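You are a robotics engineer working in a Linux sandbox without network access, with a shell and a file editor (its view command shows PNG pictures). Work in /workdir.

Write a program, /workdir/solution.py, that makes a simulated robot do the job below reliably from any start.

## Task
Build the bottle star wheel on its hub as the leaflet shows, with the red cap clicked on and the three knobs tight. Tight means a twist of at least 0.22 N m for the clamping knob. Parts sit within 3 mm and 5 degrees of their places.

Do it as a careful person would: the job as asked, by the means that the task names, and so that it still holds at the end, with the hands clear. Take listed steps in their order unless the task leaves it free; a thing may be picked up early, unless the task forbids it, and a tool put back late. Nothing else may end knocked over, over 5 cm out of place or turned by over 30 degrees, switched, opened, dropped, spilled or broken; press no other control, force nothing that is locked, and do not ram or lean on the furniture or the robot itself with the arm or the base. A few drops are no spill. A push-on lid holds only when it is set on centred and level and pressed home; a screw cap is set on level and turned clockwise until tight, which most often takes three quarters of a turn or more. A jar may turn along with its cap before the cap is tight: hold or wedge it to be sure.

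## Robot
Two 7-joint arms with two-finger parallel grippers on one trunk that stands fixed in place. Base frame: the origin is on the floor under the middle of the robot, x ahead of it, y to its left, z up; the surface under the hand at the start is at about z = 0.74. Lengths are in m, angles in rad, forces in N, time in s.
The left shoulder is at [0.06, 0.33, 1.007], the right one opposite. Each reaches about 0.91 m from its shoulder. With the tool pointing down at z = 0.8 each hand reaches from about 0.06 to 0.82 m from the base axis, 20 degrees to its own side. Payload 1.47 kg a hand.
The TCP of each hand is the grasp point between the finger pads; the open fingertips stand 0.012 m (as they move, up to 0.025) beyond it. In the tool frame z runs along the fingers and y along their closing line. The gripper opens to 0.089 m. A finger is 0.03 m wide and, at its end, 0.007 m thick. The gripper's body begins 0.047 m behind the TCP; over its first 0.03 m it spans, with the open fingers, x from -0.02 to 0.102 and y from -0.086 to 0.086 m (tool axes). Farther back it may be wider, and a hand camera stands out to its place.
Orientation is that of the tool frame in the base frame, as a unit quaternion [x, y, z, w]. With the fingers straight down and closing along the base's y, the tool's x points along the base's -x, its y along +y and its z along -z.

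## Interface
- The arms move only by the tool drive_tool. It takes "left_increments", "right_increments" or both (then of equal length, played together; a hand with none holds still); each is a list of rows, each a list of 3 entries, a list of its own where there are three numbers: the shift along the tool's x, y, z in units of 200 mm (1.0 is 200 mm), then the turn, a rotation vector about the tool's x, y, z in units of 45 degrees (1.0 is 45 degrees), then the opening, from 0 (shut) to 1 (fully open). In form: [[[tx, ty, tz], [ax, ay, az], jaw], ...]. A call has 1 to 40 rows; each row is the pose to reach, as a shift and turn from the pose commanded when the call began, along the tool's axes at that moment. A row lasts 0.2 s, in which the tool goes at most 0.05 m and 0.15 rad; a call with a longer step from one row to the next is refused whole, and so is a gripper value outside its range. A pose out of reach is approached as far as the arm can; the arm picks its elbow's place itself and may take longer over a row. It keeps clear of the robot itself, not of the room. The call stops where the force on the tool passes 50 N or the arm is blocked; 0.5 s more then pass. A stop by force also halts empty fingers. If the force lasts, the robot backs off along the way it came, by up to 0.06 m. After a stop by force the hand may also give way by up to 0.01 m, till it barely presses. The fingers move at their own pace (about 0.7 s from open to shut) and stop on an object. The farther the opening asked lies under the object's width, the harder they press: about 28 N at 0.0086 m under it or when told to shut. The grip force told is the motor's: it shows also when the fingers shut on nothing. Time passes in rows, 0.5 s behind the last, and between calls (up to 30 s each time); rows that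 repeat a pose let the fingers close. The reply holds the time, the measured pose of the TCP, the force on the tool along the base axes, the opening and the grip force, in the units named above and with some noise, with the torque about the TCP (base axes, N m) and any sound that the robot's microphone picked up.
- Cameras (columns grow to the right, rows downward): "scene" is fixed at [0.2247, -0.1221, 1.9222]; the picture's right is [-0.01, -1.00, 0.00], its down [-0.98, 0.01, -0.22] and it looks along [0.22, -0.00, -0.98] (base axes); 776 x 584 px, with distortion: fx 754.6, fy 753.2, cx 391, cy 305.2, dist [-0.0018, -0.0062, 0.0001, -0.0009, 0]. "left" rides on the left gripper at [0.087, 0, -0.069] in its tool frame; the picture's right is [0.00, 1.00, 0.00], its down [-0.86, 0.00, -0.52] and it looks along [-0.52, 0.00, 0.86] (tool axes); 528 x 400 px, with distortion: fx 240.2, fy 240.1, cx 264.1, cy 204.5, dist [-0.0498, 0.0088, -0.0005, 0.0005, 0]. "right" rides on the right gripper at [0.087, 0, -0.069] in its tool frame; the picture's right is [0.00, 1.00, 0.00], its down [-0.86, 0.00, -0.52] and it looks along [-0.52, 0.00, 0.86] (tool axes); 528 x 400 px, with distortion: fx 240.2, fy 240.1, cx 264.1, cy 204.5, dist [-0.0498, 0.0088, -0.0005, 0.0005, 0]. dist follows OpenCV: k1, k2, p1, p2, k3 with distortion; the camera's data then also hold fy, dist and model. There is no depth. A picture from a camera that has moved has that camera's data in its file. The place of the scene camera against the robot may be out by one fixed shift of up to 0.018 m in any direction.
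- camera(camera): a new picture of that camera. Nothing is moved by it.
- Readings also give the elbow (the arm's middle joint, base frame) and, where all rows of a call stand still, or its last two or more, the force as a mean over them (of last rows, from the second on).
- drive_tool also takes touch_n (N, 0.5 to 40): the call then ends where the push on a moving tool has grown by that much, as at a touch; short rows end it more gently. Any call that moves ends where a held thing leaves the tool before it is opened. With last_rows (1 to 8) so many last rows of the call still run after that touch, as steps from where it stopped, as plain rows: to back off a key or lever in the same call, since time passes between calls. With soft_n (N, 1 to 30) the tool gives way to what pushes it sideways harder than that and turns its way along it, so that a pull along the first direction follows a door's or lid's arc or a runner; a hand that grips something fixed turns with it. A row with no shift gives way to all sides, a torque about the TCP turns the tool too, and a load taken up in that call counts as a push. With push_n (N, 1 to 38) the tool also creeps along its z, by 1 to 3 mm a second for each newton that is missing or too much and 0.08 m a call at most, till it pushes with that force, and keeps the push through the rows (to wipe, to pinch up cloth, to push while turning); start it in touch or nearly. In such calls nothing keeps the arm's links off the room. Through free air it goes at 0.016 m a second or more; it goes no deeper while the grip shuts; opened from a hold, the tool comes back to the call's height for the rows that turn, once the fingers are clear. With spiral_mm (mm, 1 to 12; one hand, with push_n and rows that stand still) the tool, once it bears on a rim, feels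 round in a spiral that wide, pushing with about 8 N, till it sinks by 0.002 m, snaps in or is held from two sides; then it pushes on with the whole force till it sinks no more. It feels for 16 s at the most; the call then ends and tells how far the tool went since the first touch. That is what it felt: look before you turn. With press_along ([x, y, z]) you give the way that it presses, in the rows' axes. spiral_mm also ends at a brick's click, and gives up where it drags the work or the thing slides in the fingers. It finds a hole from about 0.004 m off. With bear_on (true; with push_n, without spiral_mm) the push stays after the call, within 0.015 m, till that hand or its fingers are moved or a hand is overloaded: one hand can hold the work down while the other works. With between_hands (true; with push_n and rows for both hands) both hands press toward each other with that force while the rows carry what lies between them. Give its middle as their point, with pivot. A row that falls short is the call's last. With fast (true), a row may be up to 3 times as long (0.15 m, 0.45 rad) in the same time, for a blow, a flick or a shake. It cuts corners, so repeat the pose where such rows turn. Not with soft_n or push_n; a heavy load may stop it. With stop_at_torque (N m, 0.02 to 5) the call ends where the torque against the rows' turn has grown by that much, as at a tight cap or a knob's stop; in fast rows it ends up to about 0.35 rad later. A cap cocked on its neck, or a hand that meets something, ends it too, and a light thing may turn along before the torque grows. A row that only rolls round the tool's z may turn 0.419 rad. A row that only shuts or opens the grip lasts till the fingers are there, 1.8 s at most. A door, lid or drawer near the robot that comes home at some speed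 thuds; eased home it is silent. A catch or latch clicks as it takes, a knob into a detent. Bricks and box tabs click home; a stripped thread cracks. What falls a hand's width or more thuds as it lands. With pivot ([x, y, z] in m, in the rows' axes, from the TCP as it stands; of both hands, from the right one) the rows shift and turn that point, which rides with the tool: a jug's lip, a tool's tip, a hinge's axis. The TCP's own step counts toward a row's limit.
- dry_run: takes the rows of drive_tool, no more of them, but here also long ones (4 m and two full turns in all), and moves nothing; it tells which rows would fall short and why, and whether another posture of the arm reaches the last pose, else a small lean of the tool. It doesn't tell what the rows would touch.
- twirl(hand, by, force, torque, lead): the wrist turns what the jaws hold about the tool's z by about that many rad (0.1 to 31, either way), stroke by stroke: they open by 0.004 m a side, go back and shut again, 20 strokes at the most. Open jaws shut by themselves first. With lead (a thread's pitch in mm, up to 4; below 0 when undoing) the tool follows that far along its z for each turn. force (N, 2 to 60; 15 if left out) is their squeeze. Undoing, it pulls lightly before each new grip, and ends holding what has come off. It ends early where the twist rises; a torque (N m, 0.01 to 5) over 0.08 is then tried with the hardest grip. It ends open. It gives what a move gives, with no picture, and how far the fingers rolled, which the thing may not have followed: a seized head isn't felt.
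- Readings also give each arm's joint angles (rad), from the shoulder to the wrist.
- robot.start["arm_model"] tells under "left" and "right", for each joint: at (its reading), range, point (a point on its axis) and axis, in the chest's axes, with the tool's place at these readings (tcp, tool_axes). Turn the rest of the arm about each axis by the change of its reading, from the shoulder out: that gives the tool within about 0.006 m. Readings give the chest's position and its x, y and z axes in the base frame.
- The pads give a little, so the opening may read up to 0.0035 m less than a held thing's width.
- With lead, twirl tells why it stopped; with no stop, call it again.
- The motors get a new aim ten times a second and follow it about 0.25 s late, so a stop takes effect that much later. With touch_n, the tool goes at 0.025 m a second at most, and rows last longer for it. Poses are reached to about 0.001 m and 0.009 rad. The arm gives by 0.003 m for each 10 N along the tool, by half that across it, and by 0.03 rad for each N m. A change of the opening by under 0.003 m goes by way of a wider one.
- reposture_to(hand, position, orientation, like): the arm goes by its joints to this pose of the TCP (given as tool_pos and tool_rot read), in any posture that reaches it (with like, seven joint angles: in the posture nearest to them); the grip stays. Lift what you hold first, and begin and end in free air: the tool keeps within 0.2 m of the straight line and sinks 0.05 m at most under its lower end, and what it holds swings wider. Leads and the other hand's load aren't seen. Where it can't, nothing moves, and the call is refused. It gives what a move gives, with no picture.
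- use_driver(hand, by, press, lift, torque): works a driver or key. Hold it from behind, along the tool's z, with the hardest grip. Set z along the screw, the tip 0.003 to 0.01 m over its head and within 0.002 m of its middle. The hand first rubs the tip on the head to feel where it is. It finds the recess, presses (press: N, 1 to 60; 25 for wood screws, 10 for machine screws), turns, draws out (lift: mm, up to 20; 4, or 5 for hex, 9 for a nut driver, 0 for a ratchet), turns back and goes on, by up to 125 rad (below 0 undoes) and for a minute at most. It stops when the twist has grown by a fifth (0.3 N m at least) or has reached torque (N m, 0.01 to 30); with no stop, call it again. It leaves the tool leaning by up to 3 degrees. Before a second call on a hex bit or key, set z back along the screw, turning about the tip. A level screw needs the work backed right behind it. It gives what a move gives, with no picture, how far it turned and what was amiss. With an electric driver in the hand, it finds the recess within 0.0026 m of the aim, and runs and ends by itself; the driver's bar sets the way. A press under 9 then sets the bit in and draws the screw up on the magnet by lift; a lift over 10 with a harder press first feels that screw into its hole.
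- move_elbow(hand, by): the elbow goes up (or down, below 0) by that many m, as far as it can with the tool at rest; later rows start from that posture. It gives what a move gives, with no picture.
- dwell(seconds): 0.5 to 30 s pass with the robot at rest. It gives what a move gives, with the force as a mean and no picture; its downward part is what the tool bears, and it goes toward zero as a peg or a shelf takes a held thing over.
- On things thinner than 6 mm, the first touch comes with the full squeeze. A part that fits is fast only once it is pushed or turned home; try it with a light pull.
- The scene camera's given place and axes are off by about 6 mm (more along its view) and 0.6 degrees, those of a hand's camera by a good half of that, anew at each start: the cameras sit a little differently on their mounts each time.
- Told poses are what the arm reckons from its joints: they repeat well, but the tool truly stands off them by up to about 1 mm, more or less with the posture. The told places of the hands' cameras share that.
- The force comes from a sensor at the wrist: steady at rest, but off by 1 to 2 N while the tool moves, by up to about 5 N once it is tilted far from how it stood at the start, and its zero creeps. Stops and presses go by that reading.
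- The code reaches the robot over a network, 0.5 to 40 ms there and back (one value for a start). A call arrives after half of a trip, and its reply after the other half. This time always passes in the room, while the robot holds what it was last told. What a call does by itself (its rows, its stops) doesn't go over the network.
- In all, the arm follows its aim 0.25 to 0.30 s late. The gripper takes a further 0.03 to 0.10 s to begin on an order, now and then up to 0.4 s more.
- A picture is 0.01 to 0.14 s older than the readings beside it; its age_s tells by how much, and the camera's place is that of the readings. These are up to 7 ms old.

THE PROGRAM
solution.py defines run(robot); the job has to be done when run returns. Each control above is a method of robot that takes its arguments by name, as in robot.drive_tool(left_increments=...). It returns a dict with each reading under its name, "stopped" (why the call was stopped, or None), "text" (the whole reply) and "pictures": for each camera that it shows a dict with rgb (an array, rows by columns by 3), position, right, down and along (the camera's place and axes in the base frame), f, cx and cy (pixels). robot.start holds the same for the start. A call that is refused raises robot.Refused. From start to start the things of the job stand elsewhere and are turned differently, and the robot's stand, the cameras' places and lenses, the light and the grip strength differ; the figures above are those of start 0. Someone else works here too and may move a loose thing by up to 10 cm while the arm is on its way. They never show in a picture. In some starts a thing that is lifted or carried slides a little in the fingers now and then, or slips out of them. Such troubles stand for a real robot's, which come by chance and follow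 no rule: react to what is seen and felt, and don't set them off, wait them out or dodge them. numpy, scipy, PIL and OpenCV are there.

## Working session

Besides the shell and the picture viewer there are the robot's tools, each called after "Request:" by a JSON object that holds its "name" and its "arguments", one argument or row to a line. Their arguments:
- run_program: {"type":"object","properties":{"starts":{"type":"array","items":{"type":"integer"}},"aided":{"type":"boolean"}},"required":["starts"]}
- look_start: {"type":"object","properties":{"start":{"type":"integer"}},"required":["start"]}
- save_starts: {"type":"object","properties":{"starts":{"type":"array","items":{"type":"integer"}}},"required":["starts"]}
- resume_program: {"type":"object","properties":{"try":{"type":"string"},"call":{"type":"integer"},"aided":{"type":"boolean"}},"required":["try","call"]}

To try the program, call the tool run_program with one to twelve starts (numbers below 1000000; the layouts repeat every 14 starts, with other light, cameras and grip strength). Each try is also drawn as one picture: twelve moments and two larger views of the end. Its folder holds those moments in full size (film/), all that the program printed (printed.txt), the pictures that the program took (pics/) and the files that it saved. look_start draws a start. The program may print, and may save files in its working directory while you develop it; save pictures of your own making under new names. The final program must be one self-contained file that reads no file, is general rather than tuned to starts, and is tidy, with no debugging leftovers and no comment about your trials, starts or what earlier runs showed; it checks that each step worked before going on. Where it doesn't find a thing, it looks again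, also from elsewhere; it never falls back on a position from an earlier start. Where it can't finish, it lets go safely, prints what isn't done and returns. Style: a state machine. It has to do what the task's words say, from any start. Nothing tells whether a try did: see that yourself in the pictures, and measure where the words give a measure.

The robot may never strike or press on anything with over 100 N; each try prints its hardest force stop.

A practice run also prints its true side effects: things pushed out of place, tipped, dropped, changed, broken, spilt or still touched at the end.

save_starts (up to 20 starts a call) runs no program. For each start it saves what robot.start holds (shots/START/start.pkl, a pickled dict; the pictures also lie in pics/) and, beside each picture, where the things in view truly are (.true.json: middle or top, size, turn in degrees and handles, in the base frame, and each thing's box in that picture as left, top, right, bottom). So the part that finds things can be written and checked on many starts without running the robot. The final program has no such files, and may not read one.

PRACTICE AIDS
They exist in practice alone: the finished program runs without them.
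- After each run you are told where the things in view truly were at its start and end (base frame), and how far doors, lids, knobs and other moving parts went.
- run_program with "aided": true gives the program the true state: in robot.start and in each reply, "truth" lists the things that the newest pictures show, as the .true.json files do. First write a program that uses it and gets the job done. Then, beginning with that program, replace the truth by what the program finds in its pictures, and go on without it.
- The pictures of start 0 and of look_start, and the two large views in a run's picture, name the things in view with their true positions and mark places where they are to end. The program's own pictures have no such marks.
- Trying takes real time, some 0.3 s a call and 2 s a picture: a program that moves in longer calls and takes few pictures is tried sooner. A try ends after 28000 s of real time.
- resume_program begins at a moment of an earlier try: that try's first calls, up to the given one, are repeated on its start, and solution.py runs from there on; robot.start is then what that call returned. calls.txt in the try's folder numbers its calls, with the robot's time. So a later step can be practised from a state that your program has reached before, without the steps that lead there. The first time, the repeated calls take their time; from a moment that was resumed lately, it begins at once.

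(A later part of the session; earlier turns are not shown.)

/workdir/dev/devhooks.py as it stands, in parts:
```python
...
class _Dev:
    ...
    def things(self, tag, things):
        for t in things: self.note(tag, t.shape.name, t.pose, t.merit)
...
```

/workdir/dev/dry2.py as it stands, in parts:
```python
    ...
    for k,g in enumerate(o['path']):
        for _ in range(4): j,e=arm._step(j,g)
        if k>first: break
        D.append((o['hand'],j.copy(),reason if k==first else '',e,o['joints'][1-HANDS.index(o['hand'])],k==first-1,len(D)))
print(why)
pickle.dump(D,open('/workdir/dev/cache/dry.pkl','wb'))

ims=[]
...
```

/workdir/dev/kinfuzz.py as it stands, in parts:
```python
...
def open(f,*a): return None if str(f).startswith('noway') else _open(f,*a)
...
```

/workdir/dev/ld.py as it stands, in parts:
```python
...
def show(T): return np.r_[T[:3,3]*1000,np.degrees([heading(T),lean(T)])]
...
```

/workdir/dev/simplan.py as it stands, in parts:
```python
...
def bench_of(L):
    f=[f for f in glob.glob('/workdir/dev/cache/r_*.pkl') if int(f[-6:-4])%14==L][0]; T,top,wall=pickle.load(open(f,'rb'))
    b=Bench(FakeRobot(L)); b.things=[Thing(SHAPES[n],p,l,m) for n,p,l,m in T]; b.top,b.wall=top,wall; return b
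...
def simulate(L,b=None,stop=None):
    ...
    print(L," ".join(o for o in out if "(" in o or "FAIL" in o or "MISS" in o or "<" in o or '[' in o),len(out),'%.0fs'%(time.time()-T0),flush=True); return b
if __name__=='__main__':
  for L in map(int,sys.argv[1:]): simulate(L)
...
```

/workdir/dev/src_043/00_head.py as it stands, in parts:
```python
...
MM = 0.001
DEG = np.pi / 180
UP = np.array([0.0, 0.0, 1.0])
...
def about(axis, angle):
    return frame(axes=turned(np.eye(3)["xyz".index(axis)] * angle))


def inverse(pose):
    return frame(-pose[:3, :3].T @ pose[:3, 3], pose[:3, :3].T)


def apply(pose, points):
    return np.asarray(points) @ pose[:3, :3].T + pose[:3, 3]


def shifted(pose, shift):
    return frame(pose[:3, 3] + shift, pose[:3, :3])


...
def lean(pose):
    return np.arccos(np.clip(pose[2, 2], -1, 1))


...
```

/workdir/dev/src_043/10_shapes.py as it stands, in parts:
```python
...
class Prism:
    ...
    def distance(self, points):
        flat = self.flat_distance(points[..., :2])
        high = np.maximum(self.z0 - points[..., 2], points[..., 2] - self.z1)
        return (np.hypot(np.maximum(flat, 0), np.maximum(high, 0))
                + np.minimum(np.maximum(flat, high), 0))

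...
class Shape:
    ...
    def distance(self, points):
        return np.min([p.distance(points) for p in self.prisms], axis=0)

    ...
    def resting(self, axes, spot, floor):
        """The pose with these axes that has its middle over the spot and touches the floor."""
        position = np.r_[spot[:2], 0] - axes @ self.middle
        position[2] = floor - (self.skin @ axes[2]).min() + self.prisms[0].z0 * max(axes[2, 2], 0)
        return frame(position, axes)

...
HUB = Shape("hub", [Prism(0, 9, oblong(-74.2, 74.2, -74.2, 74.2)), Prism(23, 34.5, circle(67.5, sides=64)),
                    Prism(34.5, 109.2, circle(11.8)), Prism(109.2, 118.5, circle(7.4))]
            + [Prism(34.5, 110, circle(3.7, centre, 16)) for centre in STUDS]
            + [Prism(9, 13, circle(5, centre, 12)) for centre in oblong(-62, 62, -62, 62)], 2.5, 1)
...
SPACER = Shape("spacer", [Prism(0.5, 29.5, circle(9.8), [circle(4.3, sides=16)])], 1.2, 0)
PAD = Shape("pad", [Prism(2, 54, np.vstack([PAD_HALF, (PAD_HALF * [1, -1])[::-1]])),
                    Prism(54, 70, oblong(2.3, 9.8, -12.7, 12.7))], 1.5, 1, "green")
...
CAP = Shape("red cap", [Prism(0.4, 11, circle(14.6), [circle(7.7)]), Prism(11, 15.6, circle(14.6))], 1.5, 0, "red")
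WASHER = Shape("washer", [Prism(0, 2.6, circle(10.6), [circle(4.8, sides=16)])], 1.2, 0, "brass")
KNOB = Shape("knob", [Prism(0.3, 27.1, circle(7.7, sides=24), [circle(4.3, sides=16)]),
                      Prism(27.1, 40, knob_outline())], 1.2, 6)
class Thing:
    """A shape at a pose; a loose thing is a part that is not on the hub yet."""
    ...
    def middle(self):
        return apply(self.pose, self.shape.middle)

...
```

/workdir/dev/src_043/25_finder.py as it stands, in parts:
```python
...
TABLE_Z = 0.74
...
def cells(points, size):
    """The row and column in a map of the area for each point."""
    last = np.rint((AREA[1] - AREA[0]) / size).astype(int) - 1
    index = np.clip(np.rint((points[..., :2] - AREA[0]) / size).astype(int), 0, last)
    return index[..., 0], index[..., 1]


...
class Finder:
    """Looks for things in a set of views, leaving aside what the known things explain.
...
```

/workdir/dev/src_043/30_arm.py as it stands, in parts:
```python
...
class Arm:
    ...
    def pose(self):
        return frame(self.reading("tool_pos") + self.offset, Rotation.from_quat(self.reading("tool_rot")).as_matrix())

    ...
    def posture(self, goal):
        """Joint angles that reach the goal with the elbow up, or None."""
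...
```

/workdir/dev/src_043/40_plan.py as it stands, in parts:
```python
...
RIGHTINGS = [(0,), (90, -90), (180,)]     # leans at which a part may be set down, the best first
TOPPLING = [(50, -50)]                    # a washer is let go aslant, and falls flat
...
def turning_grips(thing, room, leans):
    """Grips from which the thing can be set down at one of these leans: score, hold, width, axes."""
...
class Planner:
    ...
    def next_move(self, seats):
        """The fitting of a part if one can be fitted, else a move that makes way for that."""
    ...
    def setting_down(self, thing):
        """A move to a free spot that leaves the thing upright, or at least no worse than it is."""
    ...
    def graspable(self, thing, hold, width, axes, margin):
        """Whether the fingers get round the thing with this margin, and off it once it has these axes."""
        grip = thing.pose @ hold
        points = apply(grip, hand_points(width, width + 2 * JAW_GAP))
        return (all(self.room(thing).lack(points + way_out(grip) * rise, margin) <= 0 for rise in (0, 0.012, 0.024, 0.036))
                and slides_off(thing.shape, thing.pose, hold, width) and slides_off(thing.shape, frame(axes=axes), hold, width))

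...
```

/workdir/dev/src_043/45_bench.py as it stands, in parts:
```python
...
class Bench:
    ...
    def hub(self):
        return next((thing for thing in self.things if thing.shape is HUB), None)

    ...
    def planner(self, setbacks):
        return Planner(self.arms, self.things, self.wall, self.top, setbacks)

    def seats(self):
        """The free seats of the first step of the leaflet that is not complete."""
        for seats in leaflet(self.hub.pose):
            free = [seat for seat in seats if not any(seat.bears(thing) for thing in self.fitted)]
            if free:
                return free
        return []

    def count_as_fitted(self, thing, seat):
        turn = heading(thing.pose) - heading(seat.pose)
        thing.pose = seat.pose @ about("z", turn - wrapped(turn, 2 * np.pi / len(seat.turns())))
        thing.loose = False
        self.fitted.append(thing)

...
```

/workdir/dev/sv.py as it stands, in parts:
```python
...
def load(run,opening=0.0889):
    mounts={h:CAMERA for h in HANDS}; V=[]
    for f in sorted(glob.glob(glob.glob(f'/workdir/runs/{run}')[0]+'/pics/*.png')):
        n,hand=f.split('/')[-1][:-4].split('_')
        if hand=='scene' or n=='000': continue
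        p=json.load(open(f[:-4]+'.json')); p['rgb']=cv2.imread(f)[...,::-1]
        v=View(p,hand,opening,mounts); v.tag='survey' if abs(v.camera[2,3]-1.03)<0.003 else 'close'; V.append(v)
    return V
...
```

```bash
cd /workdir && awk '$4!="drive_tool"{printf "%s:%s ", $1, substr($4,1,3)}' runs/046_start168/calls.txt | cut -d' ' -f88-119; python3 - <<'EOF'
import glob,cv2,numpy as np
fs=sorted(glob.glob('runs/046_start168/pics/*.png'), key=lambda p:int(p.split('/')[-1].split('_')[0]))
cams=[int(l.split()[0]) for l in open('runs/046_start168/calls.txt') if 'camera' in l]
sel=[(c,f) for c,f in zip(cams,fs) if c<=256][-6:]
ims=[]
for c,f in sel:
    im=cv2.resize(cv2.imread(f),(396,300),interpolation=cv2.INTER_AREA); cv2.putText(im,str(c),(4,20),0,0.7,(0,255,255),2); ims.append(im)
cv2.imwrite('view/a.png',np.vstack([np.hstack(ims[i:i+3]) for i in range(0,6,3)]))
EOF
sed -n '/^def relief/,/^def /p' dev/src/*.py; grep -n "^HUB\|^PLATE\|^SPACER\|^STUDS\|^PAD\|^DISC" -A3 dev/src/10_shapes.py | cut -c1-190 | head -40; sed -n '/^def gripper_boxes/,/^class/p' dev/src/20_vision.py
```

```text
177:cam 183:cam 185:cam 186:mov 188:cam 190:cam 192:cam 194:cam 199:cam 201:cam 207:cam 209:cam 211:cam 213:cam 215:cam 220:cam 222:cam 228:cam 229:mov 231:cam 233:cam 238:cam 240:cam 250:cam 252:rep 255:cam 257:cam 259:cam 261:cam 263:cam 265:cam 267:cam
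def relief(things):
    """The height of the things over the table, in cells of a millimetre."""
    heights = np.zeros(np.rint((AREA[1] - AREA[0]) / MM).astype(int), np.float32)
    for thing in things:
        points = apply(thing.pose, thing.shape.dense)
        np.maximum.at(heights, cells(points, MM), (points[:, 2] - TABLE_Z).astype(np.float32))
    return heights


def silhouette(thing, view, first=0):
165:STUDS = circle(42, sides=3)
166-STUD_HOLES = [circle(3.9, centre, 16) for centre in circle(42, sides=6)]
167:PAD_HALF = np.array([(9.8, 12.7), (2.3, 12.7), (2.3, 3.6), (-4.6, 3.6), (-4.6, 7.9), (-10.5, 7.9)])
168-
169-PEGS = [(0, y) for y in (251, 201, 151, 98, 45, -8, -68, -131, -194)]
170-PEG_SHOULDER = 0.018     # where a washer rests on its peg
--
173:HUB = Shape("hub", [Prism(0, 9, oblong(-74.2, 74.2, -74.2, 74.2)), Prism(23, 34.5, circle(67.5, sides=64)),
174-                    Prism(34.5, 109.2, circle(11.8)), Prism(109.2, 118.5, circle(7.4))]
175-            + [Prism(34.5, 110, circle(3.7, centre, 16)) for centre in STUDS]
176-            + [Prism(9, 13, circle(5, centre, 12)) for centre in oblong(-62, 62, -62, 62)], 2.5, 1)
--
183:PLATE = Shape("star plate", [Prism(0.8, 12, plate_outline(), [circle(12.2)] + STUD_HOLES)], 2.5, 6, "orange")
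184:SPACER = Shape("spacer", [Prism(0.5, 29.5, circle(9.8), [circle(4.3, sides=16)])], 1.2, 0)
185:PAD = Shape("pad", [Prism(2, 54, np.vstack([PAD_HALF, (PAD_HALF * [1, -1])[::-1]])),
186-                    Prism(54, 70, oblong(2.3, 9.8, -12.7, 12.7))], 1.5, 1, "green")
187:DISC = Shape("clamp disc", [Prism(0.3, 5.3, circle(67.6, sides=64), [circle(12.5)] + STUD_HOLES),
188-                            Prism(5.3, 19, circle(19.4), [circle(12.5)])], 2.5, 6, "blue")
189-CAP = Shape("red cap", [Prism(0.4, 11, circle(14.6), [circle(7.7)]), Prism(11, 15.6, circle(14.6))], 1.5, 0, "red")
190-WASHER = Shape("washer", [Prism(0, 2.6, circle(10.6), [circle(4.8, sides=16)])], 1.2, 0, "brass")
def gripper_boxes(opening):
    """The hand as boxes along the tool's axes: rows of middle and half size, fingers first."""
    tip, inner = fingertip(opening), opening / 2
    boxes = []
    for side in (1, -1):
        for width, y0, y1, z0, z1 in ((0.0155, 0, 0.007, -0.011, 0), (0.016, 0, 0.014, -0.046, -0.011),
                                      (0.014, 0.002, 0.024, -0.058, -0.044), (0.009, 0, 0.038, -0.070, -0.054),
                                      (0.009, 0, 0.048, -0.095, -0.064)):
            boxes.append((0, side * (inner + (y0 + y1) / 2), tip + (z0 + z1) / 2, width, (y1 - y0) / 2, (z1 - z0) / 2))
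    boxes += [(0, 0, -0.061, 0.026, 0.052, 0.015), (0, 0, -0.13, 0.038, 0.054, 0.055),
              (0, 0, -0.24, 0.05, 0.05, 0.06), (-0.045, 0, -0.098, 0.012, 0.02, 0.02),
              (0.088, 0, -0.079, 0.02, 0.02, 0.021), (0.055, 0, -0.105, 0.02, 0.008, 0.02)]
    return np.array(boxes)


class View:
```

View /workdir/view/a.png

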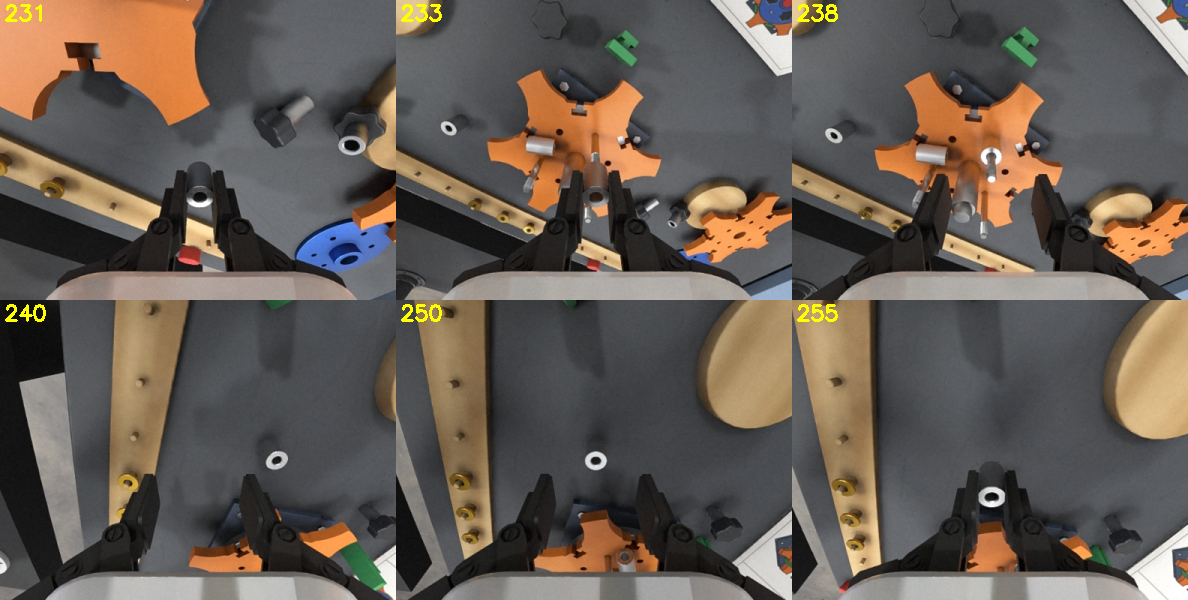

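```bash
cd /workdir && cat dev/basefuzz.py; sed -n '/^class Bench/,/^    # -- looking/p' dev/src/45_bench.py; grep -n "def resting" -A10 dev/src/10_shapes.py; cat dev/prep.sh; nproc
```

```text
# native layouts with pose noise: L:seed
_n=__name__; __name__='x'; exec(open('/workdir/dev/simplan.py').read()); __name__=_n
for arg in sys.argv[1:]:
    L,seed=map(int,arg.split(':')); rng=np.random.default_rng(seed*100+L); b=bench_of(L); T0=time.time(); out=[]
    for t in b.things:
        if t.loose: t.pose=nudged(t.pose,np.r_[rng.normal(0,0.8*MM,3),rng.normal(0,0.4*DEG,3)])
    try:
        while b.seats() and len(out)<45:
            seats=b.seats()
            if not any(t.loose and t.shape is seats[0].shape for t in b.things): out.append('MISSING'); break
            plan=b.planner(0).next_move(seats); t=plan.thing; b.arms.sort(key=lambda a:a is not plan.arm)
            if t.shape is PLATE and lean(t.pose)<2*DEG and t.pose[2,3]>0.752 and b.missing([RISER]*2): b.things.append(Thing(RISER,upright((*t.pose[:2,3],TABLE_Z))))
            out.append(t.shape.name.split()[-1][:2]+('' if plan.seat else '>%.0f'%(lean(plan.goal)/DEG))+('D%.0f'%(plan.droop/DEG) if t.shape is PLATE else ''))
            t.pose=plan.goal
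            if plan.seat: b.count_as_fitted(t,plan.seat)
            else: t.moves+=1
    except Trouble as e: out.append('FAIL %s %s'%(e,[show(t.pose).round().tolist() for t in b.things if t.loose and t.shape is seats[0].shape]))
    print(arg,len(out),' '.join(o for o in out if len(o)>2),'%.0fs'%(time.time()-T0),flush=True)
class Bench:
    """What is known of the things on the table, and the moves that go round them or look at them."""

    def __init__(self, robot):
        self.rig = Rig(robot)
        self.arms = self.rig.arms[::-1]       # the arm at work comes first
        self.things, self.fitted, self.unsure, self.letdowns = [], [], [], []
        self.wall = np.zeros(centres(Finder.CELL).shape[:2], bool)
        self.top = ~self.wall
        self.ready = False

    @property
    def hub(self):
        return next((thing for thing in self.things if thing.shape is HUB), None)

    def others(self, *left_out):
        return [thing for thing in self.things if thing not in left_out]

    def missing(self, shapes):
        shapes = list(shapes)
        for thing in self.things:
            if thing.shape in shapes:
                shapes.remove(thing.shape)
        return shapes

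    def room(self, load=None):
        return Room(self.others(load), self.wall)

    def planner(self, setbacks):
        return Planner(self.arms, self.things, self.wall, self.top, setbacks)

    def seats(self):
        """The free seats of the first step of the leaflet that is not complete."""
        for seats in leaflet(self.hub.pose):
            free = [seat for seat in seats if not any(seat.bears(thing) for thing in self.fitted)]
            if free:
                return free
        return []

    def count_as_fitted(self, thing, seat):
        turn = heading(thing.pose) - heading(seat.pose)
        thing.pose = seat.pose @ about("z", turn - wrapped(turn, 2 * np.pi / len(seat.turns())))
        thing.loose = False
        self.fitted.append(thing)

    def finder(self, views, *guesses):
        """A finder that also tries whether a part has fallen into its seat."""
        return Finder(views, self.things, [*guesses, *(Thing(seat.shape, seat.pose) for seat in self.seats())], self.letdowns)

    # -- moving

    def use(self, arm):
        self.arms.sort(key=lambda other: other is not arm)
        self.park(self.arms[1])

    def park(self, arm):
        rest = tool_down((0.26, 0.82 * arm.side, 1.08), 150 * DEG * arm.side)
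        if np.linalg.norm(twist_to(arm.pose, rest)[:3]) > 0.02:
            self.travel(arm, rest)

    def travel(self, arm, goal, points=None, load=None, floor=TRAVEL_FLOOR, then=(), pace=1.0):
        """Goes to the goal over everything, in a posture from which the arm can then go on."""
        room = self.room(load)
        points = hand_points(arm.opening, arm.jaw * FULL_OPEN) if points is None else points

        def route(start, joints, spare=0, twist=np.pi):
            path, joints = room.route(arm, start, joints, goal, points, floor, pace, spare)
            return path if path and abs(joints[2]) < twist and arm.follow(joints, then, spare) is not None else None

        if abs(arm.joints[2]) > ELBOW_DRIFT / 2 and abs(arm.joints[1]) > 0.3:
            self.rig.call("move_elbow", hand=arm.hand, by=0.3)
        path = route(arm.aim, arm.joints, 0, np.pi if load else ELBOW_DRIFT)
        if path is None and floor > 0:
            free = arm.eased(arm.aim)
            free[2, 3] = room.height(free, points, 0.2)
            arm.drive(room.route(arm, arm.aim, arm.joints, free, points, floor, pace, 0)[0] or [shifted(arm.aim, UP * 0.025)])
            self.reposture(arm, goal, route)
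            path = route(arm.aim, arm.joints)
        stopped = arm.drive(path + [goal]) if path else "there is no way there"
        if stopped:
            DEV.note("NOT ARRIVED", stopped, goal, arm.pose, arm.joints)  #dev
            _pickle.dump(dict(aim=arm.aim, joints=arm.joints, goal=goal, points=points, floor=floor, then=list(then), pace=pace, hand=arm.hand), open("noway_%04d.pkl" % DEV.calls, "wb"))  #dev
            raise Trouble(f"the {arm.hand} arm did not arrive: {stopped}")

    def reposture(self, arm, goal, route):
        """Takes up a posture in free air from which there is a route to the goal."""
        home = tool_down((0.36, 0.3 * arm.side, 0), 120 * DEG * arm.side)
        for stage in (arm.eased(goal, False), arm.eased(goal), arm.eased(arm.aim), home):
            stage[2, 3] = 1.06
            joints = arm.posture(stage)
            if joints is not None and route(stage, joints, SPARE / 3):
                DEV.note("reposture", arm.hand, arm.joints, joints)  #dev
                with suppress(Trouble):
                    self.rig.call("reposture_to", hand=arm.hand, position=(stage[:3, 3] - arm.offset).tolist(),
                                  orientation=Rotation.from_matrix(stage[:3, :3]).as_quat().tolist(), like=joints.tolist())
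                    arm.aim = arm.pose
                    return

    # -- looking
142:    def resting(self, axes, spot, floor):
143-        """The pose with these axes that has its middle over the spot and touches the floor."""
144-        position = np.r_[spot[:2], 0] - axes @ self.middle
145-        position[2] = floor - (self.skin @ axes[2]).min() + self.prisms[0].z0 * max(axes[2, 2], 0)
146-        return frame(position, axes)
147-
148-    def turned_over(self, pose):
149-        return pose @ frame(2 * self.middle) @ about("x", np.pi)
150-
151-
152-def plate_outline():
#!/bin/bash
# prep.sh script args... : split args over two processes
export OMP_NUM_THREADS=1 OPENBLAS_NUM_THREADS=1; cd /workdir; s=$1; shift; a=(); b=(); i=0
for x in "$@"; do if (( i++ % 2 )); then b+=($x); else a+=($x); fi; done
python3 $s "${a[@]}" > /tmp/o1 2>&1 & python3 $s "${b[@]}" > /tmp/o2 2>&1; wait; cat /tmp/o1 /tmp/o2 | tr -s ' '
2
```

```bash
cd /workdir && cat > dev/wheelfuzz.py <<'EOF'
# a part dropped on the wheel: L:shape:n[:seed]
_n=__name__; __name__='x'; exec(open('/workdir/dev/simplan.py').read()); __name__=_n
import io, contextlib, os
BY={'spacer':(SPACER,47),'pad':(PAD,89),'cap':(CAP,95),'washer':(WASHER,95),'knob':(KNOB,95)}
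def staged(L,shape):
    f=f'/workdir/dev/cache/st_{L}_{shape.name}.pkl'; b=bench_of(L)
    if not os.path.exists(f):
        with contextlib.redirect_stdout(io.StringIO()): simulate(L,b,shape)
        pickle.dump(([(t.shape.name,t.pose,t.loose,t.merit) for t in b.things],[b.things.index(t) for t in b.fitted]),open(f,'wb'))
    T,fi=pickle.load(open(f,'rb')); b.things=[Thing(SHAPES[n],p,l,m) for n,p,l,m in T]; b.fitted=[b.things[i] for i in fi]
    for t,x in zip(b.things,T): t.pose=x[1]
    return b
def drop(b,thing,height,rng):
    sh=thing.shape; fixed=[t for t in b.things if not t.loose and (t in b.fitted or t.shape is HUB)]
    for _ in range(5000):
        ln={SPACER:[90,90,90,0],PAD:[90],CAP:[0,90,180],WASHER:[0],KNOB:[74,74,180]}[sh]; ln=ln[rng.integers(len(ln))]
        axes=(about('z',rng.uniform(0,6.3))@about('y',ln*DEG)@about('z',rng.integers(4)*np.pi/2*(sh is PAD)))[:3,:3]
        spot=b.hub.middle[:2]+rng.uniform(-0.075,0.075,2); pose=sh.resting(axes,spot,TABLE_Z+height*MM)
        under=np.r_[spot,TABLE_Z+(height-3)*MM]
        if min(t.shape.distance(apply(inverse(t.pose),under[None])).min() for t in fixed)>-1*MM: continue
        pts=apply(shifted(pose,UP*0.5*MM),sh.skin)
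        if min(t.shape.distance(apply(inverse(t.pose),pts)).min() for t in fixed)>0.2*MM: return pose
def why(p,thing):
    room=p.room(thing); out=[]
    for leans in TOPPLING if thing.shape is WASHER else RIGHTINGS[:1+round(lean(thing.pose)/(90*DEG))]:
        g=list(turning_grips(thing,room,leans)); r=[x for x in g if any(a.posture(thing.pose@x[1]) is not None for a in p.arms)]
        out.append((len(g),len(r),*(sum(p.graspable(thing,*x[1:],m) for x in r) for m in (2,1))))
    return out
if __name__=='__main__':
  for arg in sys.argv[1:]:
    L,name,n,*seed=arg.split(':'); shape,height=BY[name]; L=int(L); ok=0
    for k in range(int(n)):
        rng=np.random.default_rng(1000*L+k+100*int(seed[0] if seed else 0)); b=staged(L,shape)
        parts=[t for t in b.things if t.loose and t.shape is shape]; seats=b.seats(); rng.shuffle(seats)
        for t,s in list(zip(parts[1:],seats))[:len(parts)-1]: t.pose=s.pose; b.count_as_fitted(t,s)
        thing=parts[0]; thing.pose=drop(b,thing,height,rng); t0=time.time(); p=b.planner(0)
        try: plan=p.next_move(b.seats()); good=plan.thing is thing
        except Trouble: good=False
        ok+=good
        if not good: print('  ',arg,k,'FAIL',((thing.middle-b.hub.pose[:3,3])*1e3).round(),show(thing.pose)[3:].round(),why(p,thing),'%.0fs'%(time.time()-t0),flush=True)
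    print(arg,ok,'of',n,flush=True)
EOF
cat > dev/t168.py <<'EOF'
_n=__name__; __name__='x'; exec(open('/workdir/dev/wheelfuzz.py').read())
b=staged(0,SPACER); parts=[t for t in b.things if t.loose and t.shape is SPACER]; seats=b.seats()
for t,s in zip(parts[1:],[seats[0],seats[2]]): t.pose=s.pose; b.count_as_fitted(t,s)
print(b.hub.pose[:3,3],[s.pose[:3,3] for s in b.seats()])
for yaw in (27,20,35):
    thing=parts[0]; thing.pose=SPACER.resting((about('z',yaw*DEG)@about('y',90*DEG))[:3,:3],b.hub.pose[:2,3]+(-0.002,0.045),TABLE_Z+47*MM)
    p=b.planner(0); print(yaw,why(p,thing),p.setting_down(thing))
EOF
python3 dev/t168.py; timeout 500 dev/prep.sh dev/wheelfuzz.py 0:spacer:12 5:spacer:12
```

```text
[ 0.53 -0.15  0.74] [array([ 0.51, -0.11,  0.79])]
27 [(6, 3, np.int64(1), np.int64(1)), (18, 15, np.int64(4), np.int64(4))] <x.Plan object at 0x7f7b13d28690>
20 [(4, 1, 0, 0), (16, 13, 0, 0)] None
35 [(4, 3, np.int64(1), np.int64(1)), (16, 15, np.int64(4), np.int64(4))] <x.Plan object at 0x7f7b166c35c0>
```

```bash
cd /workdir && cat /tmp/o1 /tmp/o2 | sed 's/np.int64//g'; pkill -f wheelfuzz; ps aux --sort=-%cpu | head -4 | cut -c1-150
```

```text
USER       PID %CPU %MEM    VSZ   RSS TTY      STAT START   TIME COMMAND
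root     15694  0.6  0.0      0     0 ?        I    11:38   0:14 [kdamond.0]
root         1  0.4  0.3  67192 14956 ?        S<Ll Dec23   5:51 /process_api --firecracker-init --addr 0.0.0.0:2024 --max-ws-buffer-size 32768 --bloc
```

```bash
cd /workdir && python3 - <<'EOF'
s=open('dev/wheelfuzz.py').read()
s=s.replace("thing=parts[0]; thing.pose=drop(b,thing,height,rng); t0=time.time(); p=b.planner(0)","t1=time.time(); thing=parts[0]; thing.pose=drop(b,thing,height,rng); t0=time.time(); p=b.planner(0)")
s=s.replace("        if not good: print('  ',arg,k,'FAIL',","        if good and os.environ.get('V'): print('  ',arg,k,'ok','%.0f+%.0fs'%(t0-t1,time.time()-t0),flush=True)\n        if not good: print('  ',arg,k,'FAIL',")
s=s.replace("*(sum(p.graspable(thing,*x[1:],m) for x in r) for m in (2,1))","*(int(sum(p.graspable(thing,*x[1:],m) for x in r)) for m in (2,1))")
open('dev/wheelfuzz.py','w').write(s)
EOF
V=1 OMP_NUM_THREADS=1 timeout 60 python3 -X faulthandler -c "
import faulthandler,sys; faulthandler.dump_traceback_later(40); sys.argv=['x','0:spacer:6']; exec(open('/workdir/dev/wheelfuzz.py').read())"
```

```text
(no output)
```

```bash
cd /workdir && sed -i "s/^_n=__name__; __name__='x'; exec(open('\/workdir\/dev\/simplan.py').read()); __name__=_n/_m=__name__; __name__='x'; exec(open('\/workdir\/dev\/simplan.py').read()); __name__=_m/" dev/wheelfuzz.py && time timeout 400 dev/prep.sh dev/wheelfuzz.py 0:spacer:16 5:spacer:16
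```

```text
 0:spacer:16 1 FAIL [-28. -12. 57.] [-18. 90.] [(0, 0, 0, 0), (11, 9, 0, 2)] 1s
0:spacer:16 15 of 16
 5:spacer:16 9 FAIL [-32. -17. 57.] [-135. 90.] [(0, 0, 0, 0), (2, 2, 0, 0)] 1s
5:spacer:16 15 of 16
real	0m20.342s
user	0m31.654s
sys	0m0.428s
```

```bash
cd /workdir && time timeout 550 dev/prep.sh dev/wheelfuzz.py 0:pad:12 5:pad:12 0:cap:16 5:cap:16 0:washer:16 5:washer:16 0:knob:16 5:knob:16 11:spacer:40 12:spacer:40
```

```text
0:pad:12 12 of 12
0:cap:16 16 of 16
 0:washer:16 1 FAIL [-28. -12. 96.] [52. 0.] [(0, 0, 0, 0)] 2s
 0:washer:16 9 FAIL [42. 32. 96.] [104. 0.] [(0, 0, 0, 0)] 2s
 0:washer:16 12 FAIL [-48. -23. 96.] [-18. 0.] [(0, 0, 0, 0)] 2s
 0:washer:16 13 FAIL [ 8. 33. 96.] [42. 0.] [(0, 0, 0, 0)] 1s
 0:washer:16 15 FAIL [ 33. -23. 96.] [53. 0.] [(0, 0, 0, 0)] 2s
0:washer:16 11 of 16
 0:knob:16 5 FAIL [-40. -10. 109.] [-125. 74.] [(0, 0, 0, 0), (0, 0, 0, 0)] 2s
0:knob:16 15 of 16
 11:spacer:40 5 FAIL [ 5. 30. 57.] [116. 90.] [(0, 0, 0, 0), (2, 2, 0, 0)] 1s
11:spacer:40 39 of 40
 5:pad:12 3 FAIL [ 31. -32. 102.] [-103. 90.] [(8, 8, 0, 0), (21, 16, 0, 0)] 2s
5:pad:12 11 of 12
5:cap:16 16 of 16
 5:washer:16 2 FAIL [-50. -31. 96.] [-83. 0.] [(0, 0, 0, 0)] 2s
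 5:washer:16 3 FAIL [-32. -12. 96.] [47. 0.] [(0, 0, 0, 0)] 2s
 5:washer:16 8 FAIL [-44. -21. 96.] [55. 0.] [(0, 0, 0, 0)] 2s
 5:washer:16 9 FAIL [-32. -17. 96.] [-117. 0.] [(0, 0, 0, 0)] 2s
 5:washer:16 11 FAIL [-43. 17. 96.] [82. 0.] [(0, 0, 0, 0)] 2s
 5:washer:16 12 FAIL [ 7. -49. 96.] [164. 0.] [(0, 0, 0, 0)] 2s
 5:washer:16 14 FAIL [ 6. 30. 96.] [-82. 0.] [(0, 0, 0, 0)] 2s
5:washer:16 9 of 16
 5:knob:16 2 FAIL [ 35. -32. 109.] [166. 74.] [(0, 0, 0, 0), (0, 0, 0, 0)] 2s
 5:knob:16 12 FAIL [ 40. 21. 109.] [165. 74.] [(0, 0, 0, 0), (0, 0, 0, 0)] 2s
5:knob:16 14 of 16
 12:spacer:40 6 FAIL [ 9. 52. 57.] [109. 90.] [(0, 0, 0, 0), (20, 13, 0, 0)] 2s
 12:spacer:40 11 FAIL [33. 42. 57.] [-45. 90.] [(0, 0, 0, 0), (32, 18, 1, 3)] 1s
 12:spacer:40 25 FAIL [ 25. -18. 57.] [166. 90.] [(0, 0, 0, 0), (0, 0, 0, 0)] 1s
 12:spacer:40 36 FAIL [ 9. 23. 62.] [-33. 0.] [(26, 14, 0, 0)] 2s
12:spacer:40 36 of 40
real	2m32.356s
user	4m38.269s
sys	0m1.203s
```

```bash
cd /workdir && python3 - <<'EOF'
s=open('dev/wheelfuzz.py').read()
s=s.replace("def why(p,thing):","""def beside(b,thing,rng):
    sh=thing.shape; rest=[t for t in b.things if t is not thing and np.linalg.norm(t.middle-b.hub.middle)<0.5]
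    for _ in range(5000):
        ln={SPACER:[90,90,90,0],PAD:[90],CAP:[0,90,180],WASHER:[0],KNOB:[74,74,180]}[sh]; ln=ln[rng.integers(len(ln))]
        axes=(about('z',rng.uniform(0,6.3))@about('y',ln*DEG)@about('z',rng.integers(4)*np.pi/2*(sh is PAD)))[:3,:3]
        a=rng.uniform(0,6.3); spot=b.hub.middle[:2]+rng.uniform(0.09,0.19)*np.array([np.cos(a),np.sin(a)]); pose=sh.resting(axes,spot,TABLE_Z)
        if b.wall[cells(np.r_[spot,0][None],Finder.CELL)][0]: continue
        pts=apply(shifted(pose,UP*0.5*MM),sh.skin)
        if min(t.shape.distance(apply(inverse(t.pose),pts)).min() for t in rest)>0.2*MM: return pose
def why(p,thing):""")
s=s.replace("thing.pose=drop(b,thing,height,rng)","thing.pose=beside(b,thing,rng) if os.environ.get('NEAR') else drop(b,thing,height,rng)")
s=s.replace("try: plan=p.next_move(b.seats()); good=plan.thing is thing\n        except Trouble: good=False","""try:
            for _ in range(4):
                plan=p.next_move(b.seats()); good=plan.thing is thing
                if good: break
                plan.thing.pose=plan.goal; plan.thing.moves+=1; p=b.planner(0)
        except Trouble: good=False""")
open('dev/wheelfuzz.py','w').write(s)
EOF
time NEAR=1 timeout 550 dev/prep.sh dev/wheelfuzz.py 0:spacer:20 0:pad:20 5:cap:20 5:washer:20 8:knob:20 8:spacer:20
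```

```text
 0:spacer:20 5 FAIL [-22. 93. 10.] [-174. 90.] [(0, 0, 0, 0), (0, 0, 0, 0)] 1s
 0:spacer:20 11 FAIL [103. 19. 15.] [-143. 0.] [(5, 4, 0, 0)] 7s
0:spacer:20 18 of 20
 5:cap:20 0 FAIL [-23. -96. 8.] [ 2. 180.] [(0, 0, 0, 0), (0, 0, 0, 0), (0, 0, 0, 0)] 5s
 5:cap:20 7 FAIL [109. 97. 14.] [ 0. 90.] [(1, 0, 0, 0), (48, 24, 0, 0)] 1s
 5:cap:20 10 FAIL [ -4. -96. 8.] [5. 0.] [(10, 10, 0, 0)] 4s
 5:cap:20 11 FAIL [-110. -4. 8.] [120. 0.] [(0, 0, 0, 0)] 1s
5:cap:20 16 of 20
 8:knob:20 17 FAIL [111. -64. 14.] [132. 74.] [(25, 24, 0, 0), (86, 55, 0, 0)] 2s
 8:knob:20 18 FAIL [105. 32. 20.] [ 29. 180.] [(0, 0, 0, 0), (20, 12, 0, 0), (98, 80, 1, 1)] 4s
8:knob:20 18 of 20
 0:pad:20 2 FAIL [ -13. -108. 13.] [123. 90.] [(0, 0, 0, 0), (0, 0, 0, 0)] 8s
 0:pad:20 5 FAIL [155. 2. 13.] [108. 90.] [(8, 0, 0, 0), (21, 5, 0, 0)] 2s
 0:pad:20 11 FAIL [ -60. -101. 13.] [95. 90.] [(3, 0, 0, 0), (3, 0, 0, 0)] 8s
 0:pad:20 13 FAIL [163. 86. 13.] [ 4. 90.] [(8, 8, 0, 0), (21, 21, 0, 0)] 7s
 0:pad:20 14 FAIL [ -90. -113. 10.] [67. 90.] [(4, 2, 0, 0), (16, 13, 0, 0)] 9s
 0:pad:20 18 FAIL [144. -25. 13.] [120. 90.] [(8, 0, 0, 0), (21, 4, 0, 0)] 2s
 0:pad:20 19 FAIL [160. -89. 13.] [104. 90.] [(8, 0, 0, 0), (21, 3, 0, 0)] 2s
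0:pad:20 13 of 20
 5:washer:20 0 FAIL [107. 14. 1.] [128. 0.] [(0, 0, 0, 0)] 1s
 5:washer:20 2 FAIL [ 60. 103. 1.] [-83. 0.] [(0, 0, 0, 0)] 1s
 5:washer:20 7 FAIL [87. 32. 1.] [-158. 0.] [(0, 0, 0, 0)] 1s
 5:washer:20 8 FAIL [ 83. -83. 1.] [125. 0.] [(0, 0, 0, 0)] 1s
 5:washer:20 18 FAIL [-64. 90. 1.] [137. 0.] [(0, 0, 0, 0)] 1s
5:washer:20 15 of 20
 8:spacer:20 12 FAIL [ 55. -91. 15.] [-42. 0.] [(0, 0, 0, 0)] 1s
8:spacer:20 19 of 20
real	1m47.505s
user	3m26.763s
sys	0m0.580s
```

```bash
cd /workdir && cat dev/rv.py | head -12; grep -n "JAW_GAP" dev/src/*.py | cut -c1-175
```

```text
exec(open('/workdir/dev/ld.py').read())
SHAPES={x.name:x for x in LARGE+SMALL}
HUBS={0:(.53,-.15),3:(.53,-.15),4:(.53,-.15),1:(.53,-.25),2:(.53,-.05),7:(.53,-.05),10:(.53,-.05),5:(.58,0),6:(.58,-.2),13:(.58,-.2),8:(.58,-.05),9:(.53,0),11:(.48,-.1),12:(.63,-.15)}
class Run:
    def __init__(s,name):
        s.dir=glob.glob(f'/workdir/runs/{name}')[0]; s.start=int(s.dir.split('start')[-1]); s.hub=upright((*HUBS[s.start%14],0.74))
        fs=[f for f in glob.glob(s.dir+'/pics/*.png') if not f.split('/')[-1].startswith('000')]; fs.sort(key=lambda f:int(f.split('/')[-1].split('_')[0]))
        s.log=open(s.dir+'/log.txt').read().split('\n'); s.meta={}
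        try:
            with open(s.dir+'/views.txt') as f: s.meta={int(l.split()[0]):np.array(l.split()[1:],float) for l in f}
        except OSError: pass
        calls=sorted(s.meta) or [int(l.split()[0]) for l in open(s.dir+'/calls.txt') if 'camera' in l]
dev/src/40_plan.py:8:JAW_GAP = 0.005               # between each open finger and the part
dev/src/40_plan.py:133:        return self.width + 2 * JAW_GAP
dev/src/40_plan.py:147:    shut, parted = (apply(hold, hand_points(opening)[::2]) for opening in (width + 2 * MM, width + 2 * JAW_GAP))
dev/src/40_plan.py:166:        gaps = pinch.width / 2 + np.array([MM, JAW_GAP + MM, JAW_GAP + 0.007])
dev/src/40_plan.py:327:            points = hand_points(width, width + 2 * JAW_GAP)
dev/src/40_plan.py:372:        points = np.vstack([apply(grip, hand_points(size, size + 2 * JAW_GAP)) for grip, size in holds] + [thing.shape.skin])
dev/src/40_plan.py:404:        points = apply(grip, hand_points(width, width + 2 * JAW_GAP))
dev/src/40_plan.py:410:        room, points = self.room(thing), hand_points(PLATE_WIDTH, PLATE_WIDTH + 2 * JAW_GAP)
```

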